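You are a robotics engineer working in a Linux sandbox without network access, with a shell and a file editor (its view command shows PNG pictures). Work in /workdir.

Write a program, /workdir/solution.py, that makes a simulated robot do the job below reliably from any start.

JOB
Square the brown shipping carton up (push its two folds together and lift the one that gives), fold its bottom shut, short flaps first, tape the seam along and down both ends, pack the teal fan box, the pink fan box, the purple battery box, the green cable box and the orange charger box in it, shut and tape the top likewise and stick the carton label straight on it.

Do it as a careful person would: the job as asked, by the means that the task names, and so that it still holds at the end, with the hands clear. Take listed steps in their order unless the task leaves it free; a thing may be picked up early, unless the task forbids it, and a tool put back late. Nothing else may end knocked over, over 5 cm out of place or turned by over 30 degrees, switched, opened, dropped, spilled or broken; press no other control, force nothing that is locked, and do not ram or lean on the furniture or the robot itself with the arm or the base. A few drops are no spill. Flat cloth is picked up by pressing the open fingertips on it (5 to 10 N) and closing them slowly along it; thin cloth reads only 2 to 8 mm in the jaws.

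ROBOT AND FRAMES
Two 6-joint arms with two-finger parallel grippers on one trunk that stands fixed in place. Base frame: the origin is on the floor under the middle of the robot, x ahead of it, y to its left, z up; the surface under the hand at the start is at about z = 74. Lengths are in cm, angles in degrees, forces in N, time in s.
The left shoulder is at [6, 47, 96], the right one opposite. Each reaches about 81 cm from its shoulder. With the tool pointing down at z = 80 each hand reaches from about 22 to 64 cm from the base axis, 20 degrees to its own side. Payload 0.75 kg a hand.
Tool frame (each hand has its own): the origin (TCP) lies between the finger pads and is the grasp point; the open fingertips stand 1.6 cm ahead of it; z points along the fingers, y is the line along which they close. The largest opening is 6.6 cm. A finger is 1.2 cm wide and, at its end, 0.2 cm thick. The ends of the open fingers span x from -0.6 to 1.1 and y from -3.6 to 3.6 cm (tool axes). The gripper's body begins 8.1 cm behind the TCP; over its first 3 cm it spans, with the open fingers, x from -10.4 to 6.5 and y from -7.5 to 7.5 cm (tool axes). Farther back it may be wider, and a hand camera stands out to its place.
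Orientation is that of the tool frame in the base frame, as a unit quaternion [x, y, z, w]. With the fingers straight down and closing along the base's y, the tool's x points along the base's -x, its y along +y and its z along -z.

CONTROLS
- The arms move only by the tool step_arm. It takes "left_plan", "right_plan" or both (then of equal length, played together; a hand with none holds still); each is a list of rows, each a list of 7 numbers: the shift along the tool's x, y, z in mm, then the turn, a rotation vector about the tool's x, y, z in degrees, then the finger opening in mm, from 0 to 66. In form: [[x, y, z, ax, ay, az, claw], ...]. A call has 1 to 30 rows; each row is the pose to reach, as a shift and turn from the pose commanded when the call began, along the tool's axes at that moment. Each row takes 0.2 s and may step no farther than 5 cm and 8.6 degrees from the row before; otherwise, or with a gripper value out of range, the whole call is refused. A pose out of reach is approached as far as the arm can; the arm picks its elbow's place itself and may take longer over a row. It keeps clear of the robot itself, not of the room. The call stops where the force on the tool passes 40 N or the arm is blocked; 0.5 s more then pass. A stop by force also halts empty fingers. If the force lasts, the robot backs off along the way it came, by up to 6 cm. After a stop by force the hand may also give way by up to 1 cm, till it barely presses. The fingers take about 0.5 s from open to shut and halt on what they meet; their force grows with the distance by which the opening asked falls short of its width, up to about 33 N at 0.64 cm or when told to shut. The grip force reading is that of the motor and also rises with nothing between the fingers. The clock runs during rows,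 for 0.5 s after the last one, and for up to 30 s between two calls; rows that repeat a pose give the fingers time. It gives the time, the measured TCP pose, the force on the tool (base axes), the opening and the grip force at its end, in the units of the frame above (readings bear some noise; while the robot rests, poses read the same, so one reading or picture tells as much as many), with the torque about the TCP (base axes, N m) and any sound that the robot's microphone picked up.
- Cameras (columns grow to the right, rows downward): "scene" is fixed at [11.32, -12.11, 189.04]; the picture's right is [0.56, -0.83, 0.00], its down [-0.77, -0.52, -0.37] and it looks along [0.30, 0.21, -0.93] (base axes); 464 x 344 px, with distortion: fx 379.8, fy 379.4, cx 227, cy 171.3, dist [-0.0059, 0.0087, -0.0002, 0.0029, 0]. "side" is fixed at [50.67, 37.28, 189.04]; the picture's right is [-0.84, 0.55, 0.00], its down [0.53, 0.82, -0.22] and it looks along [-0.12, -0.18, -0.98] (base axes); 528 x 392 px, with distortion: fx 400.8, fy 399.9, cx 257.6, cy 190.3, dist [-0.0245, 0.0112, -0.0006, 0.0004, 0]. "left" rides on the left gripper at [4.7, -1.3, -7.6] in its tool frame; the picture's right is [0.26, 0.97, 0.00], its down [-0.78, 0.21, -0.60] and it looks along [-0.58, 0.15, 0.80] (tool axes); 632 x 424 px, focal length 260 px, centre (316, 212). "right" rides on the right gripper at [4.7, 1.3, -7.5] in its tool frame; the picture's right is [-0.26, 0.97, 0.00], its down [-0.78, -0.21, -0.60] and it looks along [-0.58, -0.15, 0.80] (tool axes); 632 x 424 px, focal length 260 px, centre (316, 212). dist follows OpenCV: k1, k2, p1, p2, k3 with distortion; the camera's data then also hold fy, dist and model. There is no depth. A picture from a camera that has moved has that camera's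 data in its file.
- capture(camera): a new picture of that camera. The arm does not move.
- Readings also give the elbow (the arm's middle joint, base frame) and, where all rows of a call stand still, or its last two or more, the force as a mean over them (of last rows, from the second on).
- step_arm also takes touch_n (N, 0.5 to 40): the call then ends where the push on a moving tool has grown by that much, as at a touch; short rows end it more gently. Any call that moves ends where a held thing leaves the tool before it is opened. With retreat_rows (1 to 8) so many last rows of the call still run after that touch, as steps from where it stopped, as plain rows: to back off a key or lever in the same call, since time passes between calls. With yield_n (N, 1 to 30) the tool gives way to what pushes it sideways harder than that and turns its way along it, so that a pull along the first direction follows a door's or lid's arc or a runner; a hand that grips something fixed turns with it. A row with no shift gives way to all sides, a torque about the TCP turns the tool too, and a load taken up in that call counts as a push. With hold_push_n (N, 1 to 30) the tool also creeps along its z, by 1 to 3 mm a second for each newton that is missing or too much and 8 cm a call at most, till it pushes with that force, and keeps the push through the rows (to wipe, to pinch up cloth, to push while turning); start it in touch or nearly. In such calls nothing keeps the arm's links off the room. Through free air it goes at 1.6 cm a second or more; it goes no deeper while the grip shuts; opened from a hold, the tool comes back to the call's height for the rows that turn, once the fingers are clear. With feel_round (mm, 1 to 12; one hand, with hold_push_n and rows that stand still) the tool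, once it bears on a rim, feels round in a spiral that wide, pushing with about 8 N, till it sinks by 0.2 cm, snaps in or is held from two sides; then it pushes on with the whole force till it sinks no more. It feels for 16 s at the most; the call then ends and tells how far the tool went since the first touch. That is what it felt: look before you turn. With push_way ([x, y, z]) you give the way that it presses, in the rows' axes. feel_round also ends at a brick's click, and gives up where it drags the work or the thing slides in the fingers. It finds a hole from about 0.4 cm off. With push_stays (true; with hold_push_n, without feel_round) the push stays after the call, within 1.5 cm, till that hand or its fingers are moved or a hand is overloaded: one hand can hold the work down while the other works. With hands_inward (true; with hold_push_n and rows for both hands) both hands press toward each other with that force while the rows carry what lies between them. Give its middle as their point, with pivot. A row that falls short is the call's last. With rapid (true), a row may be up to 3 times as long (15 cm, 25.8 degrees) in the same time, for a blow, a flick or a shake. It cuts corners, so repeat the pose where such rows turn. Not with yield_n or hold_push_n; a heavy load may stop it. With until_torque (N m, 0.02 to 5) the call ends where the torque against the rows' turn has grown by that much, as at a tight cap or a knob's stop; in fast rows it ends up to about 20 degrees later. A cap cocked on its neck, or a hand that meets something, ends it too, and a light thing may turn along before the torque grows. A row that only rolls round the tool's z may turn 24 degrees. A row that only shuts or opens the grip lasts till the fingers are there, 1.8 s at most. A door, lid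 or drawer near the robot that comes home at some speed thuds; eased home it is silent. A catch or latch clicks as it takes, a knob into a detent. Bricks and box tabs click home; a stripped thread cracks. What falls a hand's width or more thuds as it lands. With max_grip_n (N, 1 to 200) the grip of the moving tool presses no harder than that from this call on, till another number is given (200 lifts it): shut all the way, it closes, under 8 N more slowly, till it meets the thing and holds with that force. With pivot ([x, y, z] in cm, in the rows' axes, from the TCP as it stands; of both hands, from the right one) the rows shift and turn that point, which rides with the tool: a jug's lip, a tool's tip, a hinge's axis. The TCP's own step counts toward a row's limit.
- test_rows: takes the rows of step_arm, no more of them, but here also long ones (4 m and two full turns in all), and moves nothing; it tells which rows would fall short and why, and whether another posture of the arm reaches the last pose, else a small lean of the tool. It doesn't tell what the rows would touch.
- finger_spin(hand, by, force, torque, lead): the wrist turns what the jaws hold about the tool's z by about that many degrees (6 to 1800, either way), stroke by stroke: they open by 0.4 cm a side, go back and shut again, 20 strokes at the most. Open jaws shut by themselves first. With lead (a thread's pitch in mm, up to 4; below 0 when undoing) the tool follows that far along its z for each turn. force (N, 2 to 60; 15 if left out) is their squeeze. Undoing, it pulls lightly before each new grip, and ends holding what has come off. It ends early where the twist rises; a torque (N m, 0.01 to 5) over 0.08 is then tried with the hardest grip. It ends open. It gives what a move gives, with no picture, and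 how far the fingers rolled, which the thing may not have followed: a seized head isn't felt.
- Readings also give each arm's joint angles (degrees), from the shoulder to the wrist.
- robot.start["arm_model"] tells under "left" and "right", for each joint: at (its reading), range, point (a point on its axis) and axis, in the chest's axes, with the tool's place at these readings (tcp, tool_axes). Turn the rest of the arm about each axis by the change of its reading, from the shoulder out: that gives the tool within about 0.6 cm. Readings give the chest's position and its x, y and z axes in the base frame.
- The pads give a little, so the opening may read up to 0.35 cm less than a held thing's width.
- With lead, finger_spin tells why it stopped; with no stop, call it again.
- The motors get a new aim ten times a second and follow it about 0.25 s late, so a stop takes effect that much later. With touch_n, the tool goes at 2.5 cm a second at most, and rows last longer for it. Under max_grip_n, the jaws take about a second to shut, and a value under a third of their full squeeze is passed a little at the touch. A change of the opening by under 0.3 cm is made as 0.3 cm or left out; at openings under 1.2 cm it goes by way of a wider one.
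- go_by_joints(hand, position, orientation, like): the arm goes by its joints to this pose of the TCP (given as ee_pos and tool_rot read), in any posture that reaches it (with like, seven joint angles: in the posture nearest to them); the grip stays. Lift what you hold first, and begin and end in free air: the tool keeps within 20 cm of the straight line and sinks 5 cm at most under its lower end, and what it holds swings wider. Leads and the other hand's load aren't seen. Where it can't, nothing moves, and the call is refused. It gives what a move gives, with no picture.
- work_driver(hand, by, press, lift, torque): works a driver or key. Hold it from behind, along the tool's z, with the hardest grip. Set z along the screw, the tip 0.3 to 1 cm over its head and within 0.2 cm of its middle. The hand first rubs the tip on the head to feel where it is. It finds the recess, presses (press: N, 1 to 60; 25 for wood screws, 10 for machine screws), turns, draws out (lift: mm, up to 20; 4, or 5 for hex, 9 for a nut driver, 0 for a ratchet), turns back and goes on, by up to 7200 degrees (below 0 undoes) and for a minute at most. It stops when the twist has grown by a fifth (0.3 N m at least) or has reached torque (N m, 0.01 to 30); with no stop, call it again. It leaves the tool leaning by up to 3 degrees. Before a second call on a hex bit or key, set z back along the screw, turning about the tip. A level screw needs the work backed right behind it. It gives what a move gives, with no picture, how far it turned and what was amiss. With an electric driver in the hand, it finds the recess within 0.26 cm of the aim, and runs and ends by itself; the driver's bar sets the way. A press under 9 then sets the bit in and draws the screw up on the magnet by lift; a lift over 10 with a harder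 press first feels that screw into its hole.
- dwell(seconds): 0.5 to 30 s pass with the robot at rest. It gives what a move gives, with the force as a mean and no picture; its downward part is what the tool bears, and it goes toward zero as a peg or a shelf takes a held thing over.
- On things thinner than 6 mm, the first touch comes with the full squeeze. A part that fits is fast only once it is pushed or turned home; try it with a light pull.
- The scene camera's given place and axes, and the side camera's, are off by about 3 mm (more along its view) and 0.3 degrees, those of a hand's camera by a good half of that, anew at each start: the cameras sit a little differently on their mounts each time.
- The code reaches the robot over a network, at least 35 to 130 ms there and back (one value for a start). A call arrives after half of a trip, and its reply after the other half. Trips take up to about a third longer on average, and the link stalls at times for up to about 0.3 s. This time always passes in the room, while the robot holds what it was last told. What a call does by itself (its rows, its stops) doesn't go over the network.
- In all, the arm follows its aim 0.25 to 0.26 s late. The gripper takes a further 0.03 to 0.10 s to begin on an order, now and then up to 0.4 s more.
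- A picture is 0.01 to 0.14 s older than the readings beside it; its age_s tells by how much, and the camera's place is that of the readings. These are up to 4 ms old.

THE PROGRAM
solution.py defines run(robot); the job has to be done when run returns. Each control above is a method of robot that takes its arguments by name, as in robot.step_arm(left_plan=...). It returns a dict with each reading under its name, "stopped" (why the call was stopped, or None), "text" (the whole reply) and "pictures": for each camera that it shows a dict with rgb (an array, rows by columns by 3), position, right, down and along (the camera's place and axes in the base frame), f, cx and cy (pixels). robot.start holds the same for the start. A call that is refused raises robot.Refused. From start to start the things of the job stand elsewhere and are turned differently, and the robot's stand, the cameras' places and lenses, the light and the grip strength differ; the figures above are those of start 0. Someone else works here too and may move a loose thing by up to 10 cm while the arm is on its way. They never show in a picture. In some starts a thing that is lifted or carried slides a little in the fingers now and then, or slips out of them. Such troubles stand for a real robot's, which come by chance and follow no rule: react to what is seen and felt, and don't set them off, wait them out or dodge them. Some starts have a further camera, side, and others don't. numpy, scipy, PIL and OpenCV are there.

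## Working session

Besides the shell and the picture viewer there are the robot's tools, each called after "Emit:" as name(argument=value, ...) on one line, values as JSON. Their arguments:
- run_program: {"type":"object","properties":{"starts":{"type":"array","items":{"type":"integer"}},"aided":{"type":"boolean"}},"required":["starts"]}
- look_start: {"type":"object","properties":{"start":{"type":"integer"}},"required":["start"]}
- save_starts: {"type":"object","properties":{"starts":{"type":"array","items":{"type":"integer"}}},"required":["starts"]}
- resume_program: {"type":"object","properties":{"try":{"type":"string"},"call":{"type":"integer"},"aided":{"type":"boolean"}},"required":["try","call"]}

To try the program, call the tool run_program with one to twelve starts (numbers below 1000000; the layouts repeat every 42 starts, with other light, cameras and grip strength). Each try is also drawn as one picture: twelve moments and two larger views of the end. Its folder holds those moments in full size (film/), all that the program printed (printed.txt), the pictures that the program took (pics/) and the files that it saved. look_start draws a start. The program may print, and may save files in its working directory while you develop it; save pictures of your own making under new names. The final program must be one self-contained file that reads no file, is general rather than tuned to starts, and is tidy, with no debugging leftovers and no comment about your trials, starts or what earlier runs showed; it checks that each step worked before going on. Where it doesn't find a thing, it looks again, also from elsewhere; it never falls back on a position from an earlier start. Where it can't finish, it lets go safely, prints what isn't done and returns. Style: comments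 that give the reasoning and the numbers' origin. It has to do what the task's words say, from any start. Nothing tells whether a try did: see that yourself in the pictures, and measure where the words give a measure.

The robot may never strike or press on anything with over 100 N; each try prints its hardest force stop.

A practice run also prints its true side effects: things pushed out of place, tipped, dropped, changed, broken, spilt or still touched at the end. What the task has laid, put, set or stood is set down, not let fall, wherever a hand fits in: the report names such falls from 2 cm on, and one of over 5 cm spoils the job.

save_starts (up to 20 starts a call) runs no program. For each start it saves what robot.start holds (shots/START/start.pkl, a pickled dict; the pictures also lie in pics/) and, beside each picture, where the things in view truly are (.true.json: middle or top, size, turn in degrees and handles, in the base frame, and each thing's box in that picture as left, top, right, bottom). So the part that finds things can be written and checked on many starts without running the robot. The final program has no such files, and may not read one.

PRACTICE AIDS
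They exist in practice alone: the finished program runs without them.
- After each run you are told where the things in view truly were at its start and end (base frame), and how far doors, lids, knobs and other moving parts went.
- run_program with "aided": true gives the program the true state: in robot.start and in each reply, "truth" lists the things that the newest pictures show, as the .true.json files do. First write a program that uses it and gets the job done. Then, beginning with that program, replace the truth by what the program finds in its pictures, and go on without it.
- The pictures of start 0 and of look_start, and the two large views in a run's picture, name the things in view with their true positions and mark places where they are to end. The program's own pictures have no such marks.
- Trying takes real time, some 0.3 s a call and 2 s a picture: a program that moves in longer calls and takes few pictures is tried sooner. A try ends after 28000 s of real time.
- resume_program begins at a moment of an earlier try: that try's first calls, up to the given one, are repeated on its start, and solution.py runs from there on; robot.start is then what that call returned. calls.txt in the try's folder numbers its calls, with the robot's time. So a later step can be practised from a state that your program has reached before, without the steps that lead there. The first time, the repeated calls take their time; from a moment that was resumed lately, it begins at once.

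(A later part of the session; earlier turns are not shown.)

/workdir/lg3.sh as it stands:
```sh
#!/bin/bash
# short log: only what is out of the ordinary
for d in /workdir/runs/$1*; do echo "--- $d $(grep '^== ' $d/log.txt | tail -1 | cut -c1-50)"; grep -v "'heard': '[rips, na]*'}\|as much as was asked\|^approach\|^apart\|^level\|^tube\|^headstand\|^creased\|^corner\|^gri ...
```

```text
truly, at the start (base frame, cm): brown shipping carton middle [40.9, 9.7, 74.2], turned -92.0 degrees; teal fan box middle [49.3, 31.6, 77.3], turned -2.0 degrees; brown shipping carton inside top [36.4, 9.9, 83.3], turned -92.0 degrees; pink fan box middle [52.3, 43.8, 77.3], turned -15.0 degrees; purple battery box middle [30.6, 30.1, 75.2], turned -28.0 degrees; green cable box middle [28.4, 56.5, 75.2], turned -166.0 degrees; orange charger box middle [31.8, 45.1, 75.7], turned -123.0 degrees; carton label middle [60.7, -33.8, 81.5], turned -74.0 degrees; brown shipping carton front bottom flap middle [31.2, 10.1, 74.2], turned to 0.0 degrees (shut 90.0, open 0.0); brown shipping carton left bottom flap middle [31.8, 13.6, 74.9], turned to 0.0 degrees (shut 90.0, open 0.0); brown shipping carton back bottom flap middle [30.5, -7.9, 75.2], turned to 0.0 degrees (shut 90.0, open 0.0); brown shipping carton left wall middle [41.0, 13.2, 74.9], turned to 2.0 degrees (shut 90.0, open 0.0); brown shipping carton right bottom flap middle [30.8, -11.4, 74.5], turned to -0.0 degrees (shut 90.0, open 0.0); brown shipping carton back wall middle [40.1, -8.3, 75.2], turned to 178.0 degrees (shut 90.0, open 0.0); brown shipping carton right wall middle [40.0, -11.8, 74.5], turned to 2.0 degrees (shut 90.0, open 0.0); brown shipping carton left top flap middle [50.2, 12.8, 74.9], turned to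 0.0 degrees (shut 90.0, open 0.0)
truly, at the end (base frame, cm): brown shipping carton middle [52.0, 3.3, 79.2], turned -98.0 degrees; carton label middle [47.8, 4.3, 84.6], turned -8.0 degrees; brown shipping carton right top flap middle [41.7, -3.5, 83.9], turned to 90.0 degrees (shut 90.0, open 0.0); brown shipping carton left top flap middle [44.0, 12.6, 83.9], turned to 90.0 degrees (shut 90.0, open 0.0); brown shipping carton right wall middle [41.1, -8.0, 79.2], turned to 89.5 degrees (shut 90.0, open 0.0); brown shipping carton back top flap middle [38.3, 5.1, 84.3], turned to 89.7 degrees (shut 90.0, open 0.0); red tape gun middle [39.1, -27.5, 76.9], turned 6.0 degrees; brown shipping carton left wall middle [44.6, 17.1, 79.2], turned to 89.5 degrees (shut 90.0, open 0.0); brown shipping carton back wall middle [33.8, 5.8, 79.2], turned to 90.5 degrees (shut 90.0, open 0.0); brown shipping carton front top flap middle [47.4, 3.9, 84.3], turned to 90.2 degrees (shut 90.0, open 0.0)
truly, parts that move: brown shipping carton front bottom flap turns from 90 (shut) to 0 (open) degrees: 0 at the start, 0 to 90.3 on the way, 90 at the end; brown shipping carton left bottom flap turns from 90 (shut) to 0 (open) degrees: 0 at the start, -0.7 to 109.4 on the way, 89.8 at the end; brown shipping carton back bottom flap turns from 90 (shut) to 0 (open) degrees: 0 at the start, -1.4 to 90.3 on the way, 90 at the end; brown shipping carton left wall turns from 90 (shut) to 0 (open) degrees: 2 at the start, 2 to 135 on the way, 89.5 at the end; brown shipping carton right bottom flap turns from 90 (shut) to 0 (open) degrees: -0 at the start, -0.9 to 110.5 on the way, 89.7 at the end; brown shipping carton back wall turns from 90 (shut) to 0 (open) degrees: 178 at the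 start, 45 to 178 on the way, 90.5 at the end; brown shipping carton right wall turns from 90 (shut) to 0 (open) degrees: 2 at the start, 2 to 135 on the way, 89.5 at the end; brown shipping carton left top flap turns from 90 (shut) to 0 (open) degrees: 0 at the start, -0.6 to 105.9 on the way, 90 at the end

start 34: the program ran to its end; ended at 917 s after 565 calls; force stops 0; side effects: none; picture: runs/159_start34/film.png
truly, at the start (base frame, cm): brown shipping carton middle [39.0, 14.0, 74.2], turned -90.0 degrees; teal fan box middle [48.0, 33.5, 77.3], turned 0.0 degrees; brown shipping carton inside top [34.5, 14.0, 83.3], turned -90.0 degrees; pink fan box middle [43.2, 48.7, 77.3], turned 94.0 degrees; purple battery box middle [31.0, 32.2, 75.2], turned 0.0 degrees; green cable box middle [26.3, 43.6, 75.2], turned -119.0 degrees; orange charger box middle [27.3, 53.5, 75.7], turned -107.0 degrees; carton label middle [49.5, -39.0, 81.5], turned -90.0 degrees; brown shipping carton back bottom flap middle [29.4, -4.0, 75.2], turned to 0.0 degrees (shut 90.0, open 0.0); brown shipping carton front bottom flap middle [29.4, 14.0, 74.2], turned to 0.0 degrees (shut 90.0, open 0.0); brown shipping carton right bottom flap middle [29.8, -7.5, 74.5], turned to -0.0 degrees (shut 90.0, open 0.0); brown shipping carton back wall middle [39.0, -4.0, 75.2], turned to 178.0 degrees (shut 90.0, open 0.0); brown shipping carton left bottom flap middle [29.8, 17.5, 74.9], turned to 0.0 degrees (shut 90.0, open 0.0); brown shipping carton right wall middle [39.0, -7.5, 74.5], turned to 2.0 degrees (shut 90.0, open 0.0); brown shipping carton left wall middle [39.0, 17.5, 74.9], turned to 2.0 degrees (shut 90.0, open 0.0); brown shipping carton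 back top flap middle [48.6, -4.0, 75.2], turned to 0.0 degrees (shut 90.0, open 0.0)
truly, at the end (base frame, cm): brown shipping carton middle [50.9, 3.2, 79.2], turned -91.0 degrees; carton label middle [46.0, 3.7, 84.5], turned -2.0 degrees; brown shipping carton left top flap middle [41.8, 11.8, 83.9], turned to 89.9 degrees (shut 90.0, open 0.0); brown shipping carton right top flap middle [41.7, -4.4, 83.9], turned to 89.9 degrees (shut 90.0, open 0.0); brown shipping carton left wall middle [42.0, 16.4, 79.2], turned to 91.8 degrees (shut 90.0, open 0.0); brown shipping carton right wall middle [41.4, -9.0, 79.2], turned to 91.8 degrees (shut 90.0, open 0.0); brown shipping carton back top flap middle [37.1, 4.1, 84.3], turned to 90.1 degrees (shut 90.0, open 0.0); red tape gun middle [40.5, -26.2, 76.9], turned 10.0 degrees; brown shipping carton back wall middle [32.6, 4.2, 79.2], turned to 88.2 degrees (shut 90.0, open 0.0); brown shipping carton front top flap middle [46.3, 3.3, 84.3], turned to 90.1 degrees (shut 90.0, open 0.0); label feeder middle [52.1, -39.0, 77.7], turned -90.0 degrees
truly, parts that move: brown shipping carton back bottom flap turns from 90 (shut) to 0 (open) degrees: 0 at the start, -1.4 to 90.3 on the way, 90 at the end; brown shipping carton front bottom flap turns from 90 (shut) to 0 (open) degrees: 0 at the start, 0 to 90.3 on the way, 90 at the end; brown shipping carton right bottom flap turns from 90 (shut) to 0 (open) degrees: -0 at the start, -1.8 to 110.4 on the way, 89.8 at the end; brown shipping carton back wall turns from 90 (shut) to 0 (open) degrees: 178 at the start, 45 to 178 on the way, 88.2 at the end; brown shipping carton left bottom flap turns from 90 (shut) to 0 (open) degrees: 0 at the start, -1.9 to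 109.4 on the way, 89.8 at the end; brown shipping carton right wall turns from 90 (shut) to 0 (open) degrees: 2 at the start, 2 to 135 on the way, 91.8 at the end; brown shipping carton left wall turns from 90 (shut) to 0 (open) degrees: 2 at the start, 2 to 135 on the way, 91.8 at the end; brown shipping carton back top flap turns from 90 (shut) to 0 (open) degrees: 0 at the start, -17.9 to 90.3 on the way, 90.1 at the end

start 35: the program ran to its end; ended at 887 s after 547 calls; force stops 0; side effects: none; picture: runs/159_start35/film.png
truly, at the start (base frame, cm): brown shipping carton middle [34.0, 14.0, 74.2], turned -90.0 degrees; teal fan box middle [43.0, 33.5, 77.3], turned 0.0 degrees; brown shipping carton inside top [29.5, 14.0, 83.3], turned -90.0 degrees; pink fan box middle [52.7, 42.4, 77.3], turned 4.0 degrees; purple battery box middle [45.2, 52.1, 75.2], turned -91.0 degrees; green cable box middle [53.7, 24.4, 75.2], turned 107.0 degrees; orange charger box middle [25.4, 50.4, 75.7], turned -13.0 degrees; carton label middle [44.5, -39.0, 81.5], turned -90.0 degrees; brown shipping carton back bottom flap middle [24.4, -4.0, 75.2], turned to 0.0 degrees (shut 90.0, open 0.0); brown shipping carton back wall middle [34.0, -4.0, 75.2], turned to 178.0 degrees (shut 90.0, open 0.0); brown shipping carton front bottom flap middle [24.4, 14.0, 74.2], turned to 0.0 degrees (shut 90.0, open 0.0); brown shipping carton left bottom flap middle [24.8, 17.5, 74.9], turned to 0.0 degrees (shut 90.0, open 0.0); brown shipping carton left wall middle [34.0, 17.5, 74.9], turned to 2.0 degrees (shut 90.0, open 0.0); brown shipping carton back top flap middle [43.6, -4.0, 75.2], turned to 0.0 degrees (shut 90.0, open 0.0); brown shipping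 carton front top flap middle [43.6, 14.0, 74.2], turned to 0.0 degrees (shut 90.0, open 0.0); brown shipping carton left top flap middle [43.2, 17.5, 74.9], turned to 0.0 degrees (shut 90.0, open 0.0)
truly, at the end (base frame, cm): brown shipping carton middle [51.6, 1.7, 79.2], turned -94.0 degrees; carton label middle [46.8, 2.2, 84.5], turned -4.0 degrees; brown shipping carton right top flap middle [41.9, -5.8, 83.9], turned to 90.0 degrees (shut 90.0, open 0.0); brown shipping carton left top flap middle [42.9, 10.4, 83.9], turned to 90.0 degrees (shut 90.0, open 0.0); red tape gun middle [35.6, -25.9, 76.9], turned 10.0 degrees; brown shipping carton right wall middle [41.6, -10.3, 79.2], turned to 90.1 degrees (shut 90.0, open 0.0); brown shipping carton back top flap middle [37.8, 2.7, 84.3], turned to 90.2 degrees (shut 90.0, open 0.0); brown shipping carton left wall middle [43.2, 15.0, 79.2], turned to 90.1 degrees (shut 90.0, open 0.0); brown shipping carton back wall middle [33.3, 3.0, 79.2], turned to 89.9 degrees (shut 90.0, open 0.0); brown shipping carton front top flap middle [47.0, 2.0, 84.3], turned to 90.2 degrees (shut 90.0, open 0.0); label feeder middle [47.1, -39.0, 77.7], turned -90.0 degrees
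truly, parts that move: brown shipping carton back bottom flap turns from 90 (shut) to 0 (open) degrees: 0 at the start, -1.5 to 90.3 on the way, 90 at the end; brown shipping carton back wall turns from 90 (shut) to 0 (open) degrees: 178 at the start, 45 to 178 on the way, 89.9 at the end; brown shipping carton front bottom flap turns from 90 (shut) to 0 (open) degrees: 0 at the start, 0 to 90.3 on the way, 90 at the end; brown shipping carton left bottom flap turns from 90 (shut) to 0 (open) degrees: 0 at the start, 0 to 110.1 on the way, 89.8 at the end; brown shipping carton left wall turns from 90 (shut) to 0 (open) degrees: 2 at the start, 2 to 135 on the way, 90.1 at the end; brown shipping carton back top flap turns from 90 (shut) to 0 (open) degrees: 0 at the start, -17.8 to 90.3 on the way, 90.2 at the end; brown shipping carton front top flap turns from 90 (shut) to 0 (open) degrees: 0 at the start, -17.3 to 90.3 on the way, 90.2 at the end; brown shipping carton left top flap turns from 90 (shut) to 0 (open) degrees: 0 at the start, 0 to 105.9 on the way, 90 at the end

start 36: the program ran to its end; ended at 934 s after 566 calls; force stops 0; side effects: none; picture: runs/159_start36/film.png
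truly, at the start (base frame, cm): brown shipping carton middle [41.0, 15.1, 74.2], turned -86.0 degrees; teal fan box middle [43.0, 33.5, 77.3], turned 0.0 degrees; brown shipping carton inside top [36.5, 14.8, 83.3], turned -86.0 degrees; pink fan box middle [48.5, 43.8, 77.3], turned 163.0 degrees; purple battery box middle [28.1, 53.5, 75.2], turned 157.0 degrees; green cable box middle [26.0, 39.2, 75.2], turned -3.0 degrees; orange charger box middle [26.5, 46.4, 75.7], turned 1.0 degrees; carton label middle [44.5, -39.0, 81.5], turned -90.0 degrees; label feeder middle [47.1, -39.0, 77.7], turned -90.0 degrees; red tape gun middle [35.4, -26.1, 76.9], turned 10.0 degrees; brown shipping carton left bottom flap middle [31.5, 18.0, 74.9], turned to 0.0 degrees (shut 90.0, open 0.0); brown shipping carton left wall middle [40.8, 18.6, 74.9], turned to 2.0 degrees (shut 90.0, open 0.0); brown shipping carton front bottom flap middle [31.4, 14.5, 74.2], turned to 0.0 degrees (shut 90.0, open 0.0); wide plug middle [41.8, -79.4, 74.4], turned -90.0 degrees; brown shipping carton left top flap middle [50.0, 19.2, 74.9], turned to 0.0 degrees (shut 90.0, open 0.0)
truly, at the end (base frame, cm): brown shipping carton middle [52.8, 5.8, 79.2], turned -90.0 degrees; carton label middle [48.2, 6.2, 84.5], turned 0.0 degrees; brown shipping carton left top flap middle [43.5, 14.1, 83.9], turned to 90.0 degrees (shut 90.0, open 0.0); red tape gun middle [35.8, -25.9, 76.9], turned 12.0 degrees; brown shipping carton right top flap middle [43.7, -2.2, 83.9], turned to 90.0 degrees (shut 90.0, open 0.0); brown shipping carton left wall middle [43.6, 18.6, 79.2], turned to 90.6 degrees (shut 90.0, open 0.0); brown shipping carton back top flap middle [39.0, 6.1, 84.3], turned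 to 90.1 degrees (shut 90.0, open 0.0); brown shipping carton right wall middle [43.6, -6.7, 79.2], turned to 90.6 degrees (shut 90.0, open 0.0); brown shipping carton back wall middle [34.4, 6.1, 79.2], turned to 89.4 degrees (shut 90.0, open 0.0); brown shipping carton front top flap middle [48.2, 5.8, 84.3], turned to 90.2 degrees (shut 90.0, open 0.0); label feeder middle [47.1, -39.0, 77.7], turned -90.0 degrees
truly, parts that move: brown shipping carton left bottom flap turns from 90 (shut) to 0 (open) degrees: 0 at the start, -0.9 to 109.7 on the way, 89.8 at the end; brown shipping carton left wall turns from 90 (shut) to 0 (open) degrees: 2 at the start, 2 to 135 on the way, 90.6 at the end; brown shipping carton front bottom flap turns from 90 (shut) to 0 (open) degrees: 0 at the start, 0 to 90.3 on the way, 90.1 at the end; brown shipping carton left top flap turns from 90 (shut) to 0 (open) degrees: 0 at the start, -0.2 to 105.9 on the way, 90 at the end; brown shipping carton right bottom flap turns from 90 (shut) to 0 (open) degrees: -0 at the start, -1.5 to 110.5 on the way, 89.7 at the end; brown shipping carton front top flap turns from 90 (shut) to 0 (open) degrees: 0 at the start, -18.6 to 90.3 on the way, 90.2 at the end; brown shipping carton back bottom flap turns from 90 (shut) to 0 (open) degrees: 0 at the start, -1.5 to 90.3 on the way, 90 at the end; brown shipping carton back wall turns from 90 (shut) to 0 (open) degrees: 178 at the start, 45 to 178 on the way, 89.4 at the end

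start 37: the program ran to its end; ended at 1026 s after 636 calls; force stops 0; side effects: none; picture: runs/159_start37/film.png
truly, at the start (base frame, cm): brown shipping carton middle [39.5, 12.3, 74.2], turned -87.0 degrees; teal fan box middle [59.6, 32.6, 77.3], turned 2.0 degrees; brown shipping carton inside top [35.1, 12.0, 83.3], turned -87.0 degrees; pink fan box middle [57.1, 50.5, 77.3], turned -143.0 degrees; purple battery box middle [41.7, 32.7, 75.2], turned 1.0 degrees; green cable box middle [36.1, 39.4, 75.2], turned -12.0 degrees; orange charger box middle [37.3, 47.8, 75.7], turned -18.0 degrees; carton label middle [52.4, -44.4, 81.5], turned -62.0 degrees; brown shipping carton back bottom flap middle [30.9, -6.2, 75.2], turned to 0.0 degrees (shut 90.0, open 0.0); brown shipping carton front bottom flap middle [29.9, 11.7, 74.2], turned to 0.0 degrees (shut 90.0, open 0.0); brown shipping carton right bottom flap middle [31.5, -9.7, 74.5], turned to -0.0 degrees (shut 90.0, open 0.0); brown shipping carton left bottom flap middle [30.1, 15.2, 74.9], turned to 0.0 degrees (shut 90.0, open 0.0); brown shipping carton back wall middle [40.6, -5.7, 75.2], turned to 178.0 degrees (shut 90.0, open 0.0); brown shipping carton right wall middle [40.8, -9.2, 74.5], turned to 2.0 degrees (shut 90.0, open 0.0); brown shipping carton left wall middle [39.3, 15.8, 74.9], turned to 2.0 degrees (shut 90.0, open 0.0); brown shipping carton back top flap middle [50.2, -5.1, 75.2], turned to 0.0 degrees (shut 90.0, open 0.0)
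truly, at the end (base frame, cm): brown shipping carton middle [59.4, 2.0, 79.2], turned -99.0 degrees; carton label middle [55.3, 2.7, 84.5], turned -9.0 degrees; brown shipping carton right top flap middle [49.2, -4.3, 83.9], turned to 90.0 degrees (shut 90.0, open 0.0); brown shipping carton right wall middle [48.3, -8.8, 79.2], turned to 91.4 degrees (shut 90.0, open 0.0); brown shipping carton left top flap middle [51.5, 11.7, 83.9], turned to 90.0 degrees (shut 90.0, open 0.0); brown shipping carton back top flap middle [45.8, 4.6, 84.3], turned to 90.1 degrees (shut 90.0, open 0.0); brown shipping carton back wall middle [41.3, 5.4, 79.2], turned to 88.6 degrees (shut 90.0, open 0.0); brown shipping carton left wall middle [52.3, 16.2, 79.2], turned to 91.4 degrees (shut 90.0, open 0.0); red tape gun middle [50.2, -25.3, 76.9], turned 6.0 degrees; brown shipping carton front top flap middle [54.9, 2.7, 84.3], turned to 90.2 degrees (shut 90.0, open 0.0)
truly, parts that move: brown shipping carton back bottom flap turns from 90 (shut) to 0 (open) degrees: 0 at the start, -1.5 to 90.3 on the way, 90 at the end; brown shipping carton front bottom flap turns from 90 (shut) to 0 (open) degrees: 0 at the start, 0 to 90.3 on the way, 90 at the end; brown shipping carton right bottom flap turns from 90 (shut) to 0 (open) degrees: -0 at the start, -2.4 to 110.8 on the way, 89.7 at the end; brown shipping carton left bottom flap turns from 90 (shut) to 0 (open) degrees: 0 at the start, -1.6 to 109.9 on the way, 89.8 at the end; brown shipping carton back wall turns from 90 (shut) to 0 (open) degrees: 178 at the start, 45 to 178 on the way, 88.6 at the end; brown shipping carton right wall turns from 90 (shut) to 0 (open) degrees: 2 at the start, 2 to 135 on the way, 91.4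 at the end; brown shipping carton left wall turns from 90 (shut) to 0 (open) degrees: 2 at the start, 2 to 135 on the way, 91.4 at the end; brown shipping carton back top flap turns from 90 (shut) to 0 (open) degrees: 0 at the start, -18.8 to 90.3 on the way, 90.1 at the end

start 38: the program ran to its end; ended at 1855 s after 1117 calls; force stops 0; side effects: set gun is still touched; picture: runs/159_start38/film.png
truly, at the start (base frame, cm): brown shipping carton middle [44.0, 14.0, 74.2], turned -90.0 degrees; teal fan box middle [60.5, 31.4, 77.3], turned 9.0 degrees; brown shipping carton inside top [39.5, 14.0, 83.3], turned -90.0 degrees; pink fan box middle [54.0, 49.9, 77.3], turned -24.0 degrees; purple battery box middle [36.0, 32.2, 75.2], turned 0.0 degrees; green cable box middle [36.0, 39.2, 75.2], turned -3.0 degrees; orange charger box middle [32.7, 46.4, 75.7], turned -88.0 degrees; carton label middle [54.5, -39.0, 81.5], turned -90.0 degrees; brown shipping carton back bottom flap middle [34.4, -4.0, 75.2], turned to 0.0 degrees (shut 90.0, open 0.0); brown shipping carton right bottom flap middle [34.8, -7.5, 74.5], turned to -0.0 degrees (shut 90.0, open 0.0); brown shipping carton back wall middle [44.0, -4.0, 75.2], turned to 178.0 degrees (shut 90.0, open 0.0); brown shipping carton right wall middle [44.0, -7.5, 74.5], turned to 2.0 degrees (shut 90.0, open 0.0); brown shipping carton front bottom flap middle [34.4, 14.0, 74.2], turned to 0.0 degrees (shut 90.0, open 0.0); brown shipping carton left bottom flap middle [34.8, 17.5, 74.9], turned to 0.0 degrees (shut 90.0, open 0.0); brown shipping carton back top flap middle [53.6, -4.0, 75.2], turned to 0.0 degrees (shut 90.0, open 0.0); brown shipping carton left wall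 middle [44.0, 17.5, 74.9], turned to 2.0 degrees (shut 90.0, open 0.0)
truly, at the end (base frame, cm): brown shipping carton middle [41.5, 4.3, 88.2], turned 87.0 degrees; teal fan box middle [60.5, 31.7, 77.3], turned 7.0 degrees; brown shipping carton inside top [32.3, 4.7, 92.4], turned 87.0 degrees; pink fan box middle [54.0, 49.9, 77.3], turned -24.0 degrees; purple battery box middle [36.0, 32.2, 75.2], turned 0.0 degrees; green cable box middle [36.0, 39.2, 75.2], turned -3.0 degrees; orange charger box middle [32.7, 46.4, 75.7], turned -88.0 degrees; carton label middle [54.5, -39.0, 81.5], turned -90.0 degrees; brown shipping carton right bottom flap middle [32.7, 12.8, 92.6], turned to 89.8 degrees (shut 90.0, open 0.0); brown shipping carton right wall middle [33.0, 17.3, 87.9], turned to 90.3 degrees (shut 90.0, open 0.0); brown shipping carton left bottom flap middle [31.8, -3.4, 92.6], turned to 89.8 degrees (shut 90.0, open 0.0); brown shipping carton left wall middle [31.7, -8.0, 87.9], turned to 90.3 degrees (shut 90.0, open 0.0); brown shipping carton back bottom flap middle [27.6, 4.9, 93.1], turned to 87.0 degrees (shut 90.0, open 0.0); brown shipping carton front bottom flap middle [36.8, 4.5, 93.1], turned to 90.0 degrees (shut 90.0, open 0.0); red tape gun middle [27.4, -12.2, 81.0], turned -17.0 degrees; brown shipping carton back wall middle [23.2, 5.1, 87.7], turned to 89.7 degrees (shut 90.0, open 0.0)
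truly, parts that move: brown shipping carton back bottom flap turns from 90 (shut) to 0 (open) degrees: 0 at the start, -1.5 to 90.3 on the way, 87 at the end; brown shipping carton right bottom flap turns from 90 (shut) to 0 (open) degrees: -0 at the start, -2.5 to 111.5 on the way, 89.8 at the end; brown shipping carton back wall turns from 90 (shut) to 0 (open) degrees: 178 at the start, 46.3 to 178 on the way, 89.7 at the end; brown shipping carton right wall turns from 90 (shut) to 0 (open) degrees: 2 at the start, 2 to 133.7 on the way, 90.3 at the end; brown shipping carton front bottom flap turns from 90 (shut) to 0 (open) degrees: 0 at the start, 0 to 90.3 on the way, 90 at the end; brown shipping carton left bottom flap turns from 90 (shut) to 0 (open) degrees: 0 at the start, -0.4 to 109.9 on the way, 89.8 at the end; brown shipping carton back top flap turns from 90 (shut) to 0 (open) degrees: 0 at the start, -3.3 to 1.6 on the way, -1.7 at the end; brown shipping carton left wall turns from 90 (shut) to 0 (open) degrees: 2 at the start, 2 to 133.7 on the way, 90.3 at the end

start 39: the program ran to its end; ended at 609 s after 409 calls; force stops 3, the hardest at 40 N; side effects: none; picture: runs/159_start39/film.png
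truly, at the start (base frame, cm): teal fan box middle [47.5, 32.4, 77.3], turned -171.0 degrees; brown shipping carton inside top [26.4, 11.4, 83.3], turned -79.0 degrees; pink fan box middle [48.0, 43.0, 77.3], turned 2.0 degrees; purple battery box middle [35.1, 54.5, 75.2], turned 20.0 degrees; green cable box middle [33.2, 36.1, 75.2], turned -80.0 degrees; orange charger box middle [45.2, 52.0, 75.7], turned -83.0 degrees; carton label middle [62.4, -36.9, 81.5], turned -122.0 degrees; brown shipping carton back wall middle [34.2, -5.5, 75.2], turned to 178.0 degrees (shut 90.0, open 0.0); brown shipping carton back bottom flap middle [24.7, -7.3, 75.2], turned to 0.0 degrees (shut 90.0, open 0.0); brown shipping carton front bottom flap middle [21.3, 10.4, 74.2], turned to 0.0 degrees (shut 90.0, open 0.0); brown shipping carton left wall middle [30.2, 15.6, 74.9], turned to 2.0 degrees (shut 90.0, open 0.0); brown shipping carton left bottom flap middle [21.1, 13.9, 74.9], turned to 0.0 degrees (shut 90.0, open 0.0); brown shipping carton back top flap middle [43.6, -3.7, 75.2], turned to 0.0 degrees (shut 90.0, open 0.0); brown shipping carton front top flap middle [40.3, 14.0, 74.2], turned to 0.0 degrees (shut 90.0, open 0.0); brown shipping carton left top flap middle [39.2, 17.4, 74.9], turned to 0.0 degrees (shut 90.0, open 0.0); red tape gun middle [38.2, -25.9, 76.9], turned 4.0 degrees
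truly, at the end (base frame, cm): brown shipping carton middle [30.6, 9.9, 79.2], turned 86.0 degrees; teal fan box middle [40.4, 10.9, 77.7], turned 121.0 degrees; pink fan box middle [38.4, 10.1, 83.9], turned -102.0 degrees; purple battery box middle [35.1, 54.5, 75.2], turned 20.0 degrees; green cable box middle [33.2, 36.1, 75.2], turned -80.0 degrees; orange charger box middle [45.2, 52.0, 75.7], turned -83.0 degrees; carton label middle [62.4, -36.9, 81.5], turned -122.0 degrees; brown shipping carton right top flap middle [40.7, 22.1, 88.5], turned to -1.3 degrees (shut 90.0, open 0.0); brown shipping carton front top flap middle [30.7, 9.9, 88.9], turned to 0.8 degrees (shut 90.0, open 0.0); brown shipping carton left top flap middle [38.9, -3.4, 88.5], turned to -1.3 degrees (shut 90.0, open 0.0); brown shipping carton right wall middle [40.7, 22.0, 79.2], turned to 89.1 degrees (shut 90.0, open 0.0); red tape gun middle [37.6, -25.9, 76.9], turned 5.0 degrees; brown shipping carton back top flap middle [49.1, 8.8, 88.9], turned to -1.2 degrees (shut 90.0, open 0.0); brown shipping carton left wall middle [38.9, -3.3, 79.2], turned to 89.1 degrees (shut 90.0, open 0.0); brown shipping carton right bottom flap middle [40.4, 17.4, 74.5], turned to 89.7 degrees (shut 90.0, open 0.0); brown shipping carton front bottom flap middle [35.2, 9.5, 74.2], turned to 90.0 degrees (shut 90.0, open 0.0)
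truly, parts that move: brown shipping carton back wall turns from 90 (shut) to 0 (open) degrees: 178 at the start, 45 to 178 on the way, 90.9 at the end; brown shipping carton back bottom flap turns from 90 (shut) to 0 (open) degrees: 0 at the start, -1.8 to 90.3 on the way, 90 at the end; brown shipping carton front bottom flap turns from 90 (shut) to 0 (open) degrees: 0 at the start, 0 to 90.6 on the way, 90 at the end; brown shipping carton left wall turns from 90 (shut) to 0 (open) degrees: 2 at the start, 2 to 135 on the way, 89.1 at the end; brown shipping carton left bottom flap turns from 90 (shut) to 0 (open) degrees: 0 at the start, -0.2 to 109.5 on the way, 89.7 at the end; brown shipping carton back top flap turns from 90 (shut) to 0 (open) degrees: 0 at the start, -1.5 to 0.8 on the way, -1.2 at the end; brown shipping carton front top flap turns from 90 (shut) to 0 (open) degrees: 0 at the start, -2.6 to 3.4 on the way, 0.8 at the end; brown shipping carton left top flap turns from 90 (shut) to 0 (open) degrees: 0 at the start, -8.1 to 0.7 on the way, -1.3 at the end

start 40: the program ran to its end; ended at 917 s after 580 calls; force stops 0; side effects: none; picture: runs/159_start40/film.png
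truly, at the start (base frame, cm): brown shipping carton middle [39.0, 14.0, 74.2], turned -90.0 degrees; teal fan box middle [48.0, 33.5, 77.3], turned 0.0 degrees; brown shipping carton inside top [34.5, 14.0, 83.3], turned -90.0 degrees; pink fan box middle [56.0, 42.8, 77.3], turned 2.0 degrees; purple battery box middle [38.0, 54.6, 75.2], turned 156.0 degrees; green cable box middle [26.5, 41.7, 75.2], turned 138.0 degrees; orange charger box middle [48.5, 52.1, 75.7], turned 125.0 degrees; carton label middle [49.5, -39.0, 81.5], turned -90.0 degrees; brown shipping carton back bottom flap middle [29.4, -4.0, 75.2], turned to 0.0 degrees (shut 90.0, open 0.0); brown shipping carton right bottom flap middle [29.8, -7.5, 74.5], turned to -0.0 degrees (shut 90.0, open 0.0); brown shipping carton back wall middle [39.0, -4.0, 75.2], turned to 178.0 degrees (shut 90.0, open 0.0); brown shipping carton front bottom flap middle [29.4, 14.0, 74.2], turned to 0.0 degrees (shut 90.0, open 0.0); brown shipping carton right wall middle [39.0, -7.5, 74.5], turned to 2.0 degrees (shut 90.0, open 0.0); brown shipping carton left bottom flap middle [29.8, 17.5, 74.9], turned to 0.0 degrees (shut 90.0, open 0.0); brown shipping carton left wall middle [39.0, 17.5, 74.9], turned to 2.0 degrees (shut 90.0, open 0.0); brown shipping carton back top flap middle [48.6, -4.0, 75.2], turned to 0.0 degrees (shut 90.0, open 0.0)
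truly, at the end (base frame, cm): brown shipping carton middle [57.6, 3.6, 79.2], turned -90.0 degrees; carton label middle [52.9, 3.9, 84.5], turned 0.0 degrees; brown shipping carton left top flap middle [48.4, 11.9, 83.9], turned to 90.0 degrees (shut 90.0, open 0.0); brown shipping carton right top flap middle [48.5, -4.3, 83.9], turned to 90.0 degrees (shut 90.0, open 0.0); red tape gun middle [41.1, -25.9, 76.9], turned 10.0 degrees; brown shipping carton left wall middle [48.5, 16.5, 79.2], turned to 91.2 degrees (shut 90.0, open 0.0); brown shipping carton back top flap middle [43.8, 4.0, 84.3], turned to 90.1 degrees (shut 90.0, open 0.0); brown shipping carton right wall middle [48.4, -8.9, 79.2], turned to 91.2 degrees (shut 90.0, open 0.0); brown shipping carton back wall middle [39.3, 4.0, 79.2], turned to 88.8 degrees (shut 90.0, open 0.0); brown shipping carton front top flap middle [53.0, 3.6, 84.3], turned to 90.2 degrees (shut 90.0, open 0.0); label feeder middle [52.1, -39.0, 77.7], turned -90.0 degrees
truly, parts that move: brown shipping carton back bottom flap turns from 90 (shut) to 0 (open) degrees: 0 at the start, -0.5 to 90.3 on the way, 90 at the end; brown shipping carton right bottom flap turns from 90 (shut) to 0 (open) degrees: -0 at the start, -0.7 to 110.8 on the way, 89.8 at the end; brown shipping carton back wall turns from 90 (shut) to 0 (open) degrees: 178 at the start, 45 to 178 on the way, 88.8 at the end; brown shipping carton front bottom flap turns from 90 (shut) to 0 (open) degrees: 0 at the start, 0 to 90.3 on the way, 90 at the end; brown shipping carton right wall turns from 90 (shut) to 0 (open) degrees: 2 at the start, 2 to 135 on the way, 91.2 at the end; brown shipping carton left bottom flap turns from 90 (shut) to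 0 (open) degrees: 0 at the start, -0.5 to 110.3 on the way, 89.8 at the end; brown shipping carton left wall turns from 90 (shut) to 0 (open) degrees: 2 at the start, 2 to 135 on the way, 91.2 at the end; brown shipping carton back top flap turns from 90 (shut) to 0 (open) degrees: 0 at the start, -17.9 to 90.3 on the way, 90.1 at the end

start 41: the program ran to its end; ended at 887 s after 571 calls; force stops 0; side effects: none; picture: runs/159_start41/film.png
truly, at the start (base frame, cm): brown shipping carton middle [49.0, 14.0, 74.2], turned -90.0 degrees; teal fan box middle [58.0, 33.5, 77.3], turned 0.0 degrees; brown shipping carton inside top [44.5, 14.0, 83.3], turned -90.0 degrees; pink fan box middle [55.6, 45.3, 77.3], turned 18.0 degrees; purple battery box middle [40.6, 35.8, 75.2], turned -106.0 degrees; green cable box middle [40.4, 55.6, 75.2], turned -124.0 degrees; orange charger box middle [39.0, 47.1, 75.7], turned -1.0 degrees; carton label middle [59.5, -39.0, 81.5], turned -90.0 degrees; brown shipping carton back bottom flap middle [39.4, -4.0, 75.2], turned to 0.0 degrees (shut 90.0, open 0.0); brown shipping carton front bottom flap middle [39.4, 14.0, 74.2], turned to 0.0 degrees (shut 90.0, open 0.0); brown shipping carton right bottom flap middle [39.8, -7.5, 74.5], turned to -0.0 degrees (shut 90.0, open 0.0); brown shipping carton left bottom flap middle [39.8, 17.5, 74.9], turned to 0.0 degrees (shut 90.0, open 0.0); brown shipping carton back wall middle [49.0, -4.0, 75.2], turned to 178.0 degrees (shut 90.0, open 0.0); brown shipping carton right wall middle [49.0, -7.5, 74.5], turned to 2.0 degrees (shut 90.0, open 0.0); brown shipping carton left wall middle [49.0, 17.5, 74.9], turned to 2.0 degrees (shut 90.0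, open 0.0); brown shipping carton left top flap middle [58.2, 17.5, 74.9], turned to 0.0 degrees (shut 90.0, open 0.0)
truly, at the end (base frame, cm): brown shipping carton middle [53.4, 3.5, 79.2], turned -97.0 degrees; carton label middle [49.4, 4.3, 84.5], turned -7.0 degrees; brown shipping carton left top flap middle [45.2, 12.8, 83.9], turned to 90.0 degrees (shut 90.0, open 0.0); brown shipping carton right top flap middle [43.3, -3.3, 83.9], turned to 90.0 degrees (shut 90.0, open 0.0); brown shipping carton back top flap middle [39.7, 5.4, 84.3], turned to 90.1 degrees (shut 90.0, open 0.0); brown shipping carton right wall middle [42.7, -7.9, 79.2], turned to 90.6 degrees (shut 90.0, open 0.0); brown shipping carton left wall middle [45.8, 17.3, 79.2], turned to 90.6 degrees (shut 90.0, open 0.0); brown shipping carton back wall middle [35.2, 6.0, 79.2], turned to 89.4 degrees (shut 90.0, open 0.0); brown shipping carton front top flap middle [48.8, 4.1, 84.3], turned to 90.2 degrees (shut 90.0, open 0.0); red tape gun middle [50.8, -26.1, 76.9], turned 9.0 degrees
truly, parts that move: brown shipping carton back bottom flap turns from 90 (shut) to 0 (open) degrees: 0 at the start, 0 to 90.3 on the way, 90 at the end; brown shipping carton front bottom flap turns from 90 (shut) to 0 (open) degrees: 0 at the start, 0 to 90.4 on the way, 90 at the end; brown shipping carton right bottom flap turns from 90 (shut) to 0 (open) degrees: -0 at the start, -0 to 110.9 on the way, 89.8 at the end; brown shipping carton left bottom flap turns from 90 (shut) to 0 (open) degrees: 0 at the start, -0.1 to 109.7 on the way, 89.8 at the end; brown shipping carton back wall turns from 90 (shut) to 0 (open) degrees: 178 at the start, 45 to 178 on the way, 89.4 at the end;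 brown shipping carton right wall turns from 90 (shut) to 0 (open) degrees: 2 at the start, 2 to 135 on the way, 90.6 at the end; brown shipping carton left wall turns from 90 (shut) to 0 (open) degrees: 2 at the start, 2 to 135 on the way, 90.6 at the end; brown shipping carton left top flap turns from 90 (shut) to 0 (open) degrees: 0 at the start, -0.8 to 105.9 on the way, 90 at the end
```

```bash
cd /workdir; ls runs | tail -15; W=170 ./lg3.sh 159 | awk '/^---/{n=0} n++<16 || /^taped/' | sed -n 1,200p | grep -v '^taped' | head -150
```

```text
157_start26
157_start8
158_start24
159_start10
159_start27
159_start31
159_start33
159_start34
159_start35
159_start36
159_start37
159_start38
159_start39
159_start40
159_start41
--- /workdir/runs/159_start10 == 18 sticking the label on: call 566 t=902 cpu=1 
--- /workdir/runs/159_start27 == 18 sticking the label on: call 584 t=946 cpu=1 
--- /workdir/runs/159_start31 == 18 sticking the label on: call 580 t=903 cpu=1 
While packing the orange box, the fingers missed the orange box.
--- /workdir/runs/159_start33 == 18 sticking the label on: call 568 t=887 cpu=1 
--- /workdir/runs/159_start34 == 18 sticking the label on: call 565 t=917 cpu=1 
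While packing the teal box, the fingers missed the teal box.
--- /workdir/runs/159_start35 == 18 sticking the label on: call 547 t=886 cpu=1 
--- /workdir/runs/159_start36 == 18 sticking the label on: call 566 t=933 cpu=1 
--- /workdir/runs/159_start37 == 18 sticking the label on: call 636 t=1026 cpu=1
   ! 260 {'row 8 (left hand)': 'SLIP'} [('59.8 32.9 92.5', '6 -2 2'), ('28.7 -19.9 109.0', '1 1 2')]
While packing the teal box, the arm was stopped: row 8 (left hand): SLIP.
   ! 410 {'row 10 (right hand)': 'SLIP'} [('38.9 12.8 85.9', '-1 0 4'), ('49.0 -26.6 101.3', '-0 -0 0')]
While taping, the arm was stopped: row 10 (right hand): SLIP.
tumbled [ 33.8 -36.7  76.9  17.4   0.6 364.1] (-0.5, 0, 0, 90)
   ! 554 {'row 13 (right hand)': 'SLIP'} [('46.3 16.6 85.8', '-2 2 4'), ('45.2 -26.2 97.5', '-0 1 -0')]
While putting the tape gun back, the arm was stopped: row 13 (right hand): SLIP.
back None
tumbled [ 33.3 -38.   76.8  30.1   0.6   3.5] (-0.5, 0, 0, 90)
--- /workdir/runs/159_start38 == 5 turning the carton round: call 175 t=289 cpu=
   ! 188 {'heard': 'thud', 'row 8 (right hand)': 'SLIP'} [('31.9 17.1 93.8', '0 -1 -0'), ('35.2 -28.4 115.5', '-1 -1 0')]
While taping, the arm was stopped: row 8 (right hand): SLIP.
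back None
tumbled [ 32.6 -18.4  80.2 189.7 -37.4 291.2] (-0.5, 0, 0, 90)
While putting the tape gun back, the fingers missed the tape gun.
back None
tumbled [ 15.7 -15.7  85.3 -27.6  14.4 -92.3] (5, 20, 0, 115)
While putting the tape gun back, the fingers missed the tape gun.
back None
tumbled [ 16.1 -16.2  85.1 -15.3  13.2 269.1] (5, 0, 0, 90)
While putting the tape gun back, the fingers missed the tape gun.
back None
tumbled [ 16.2 -15.8  86.3 -16.9  14.7 270. ] (5, 0, 15, 90)
While putting the tape gun back, the fingers missed the tape gun.
back None
--- /workdir/runs/159_start39 == 9 packing the pink box: call 370 t=565 cpu=1 ca
While packing the teal box, the fingers missed the teal box.
While packing the teal box, the box does not go into its place.
While packing the pink box, the box does not go into its place.
While packing the pink box, the box does not go into its place.
   ! 372 {'row 7 (left hand)': 'F 40 N (the readings'} [('40.5 11.2 88.8', '-2 2 6'), ('28.2 -20.3 109.1', '-0 -0 0')]
FAILED in 10 call 376 Trouble('the arm was stopped: row 7 (left hand): the force on the tool passed i C[30.6 9.9 79.2]86/90 btf-1 carton[62.4 -36.9 81.5]-122/0 ftf1 ltf-1
While making room between the fans, the arm was stopped: row 7 (left hand): F 40 N (the readings are from after the stop).
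   ! 385 {'row 7 (left hand)': 'F 40 N (the readings'} [('41.3 10.9 88.7', '-2 1 7'), ('28.4 -19.8 108.6', '-2 -1 -2')]
FAILED in 10 call 389 Trouble('the arm was stopped: row 7 (left hand): the force on the tool passed i C[30.6 9.9 79.2]86/90 btf-1 carton[62.4 -36.9 81.5]-122/0 ftf1 ltf-1
While making room between the fans, the arm was stopped: row 7 (left hand): F 40 N (the readings are from after the stop).
   ! 398 {'row 7 (left hand)': 'F 40 N (the readings'} [('41.3 10.9 88.8', '1 0 7'), ('28.3 -19.8 108.4', '-2 -2 -2')]
FAILED in 10 call 402 Trouble('the arm was stopped: row 7 (left hand): the force on the tool passed i C[30.6 9.9 79.2]86/90 btf-1 carton[62.4 -36.9 81.5]-122/0 ftf1 ltf-1
While making room between the fans, the arm was stopped: row 7 (left hand): F 40 N (the readings are from after the stop).
GAVE UP
--- /workdir/runs/159_start40 == 18 sticking the label on: call 580 t=916 cpu=1 
FAILED in 2 call 73 Trouble("the fingers missed the carton's flaps") C[41.5 3.6 74.2]-84/0 bw97 carton[49.5 -39.0 81.5]-90/0 lw83 rbf1 rw83 ['stand_on_head:1272', 'stand_
While standing it bottom up, the fingers missed the carton's flaps.
--- /workdir/runs/159_start41 == 18 sticking the label on: call 571 t=887 cpu=1 
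```

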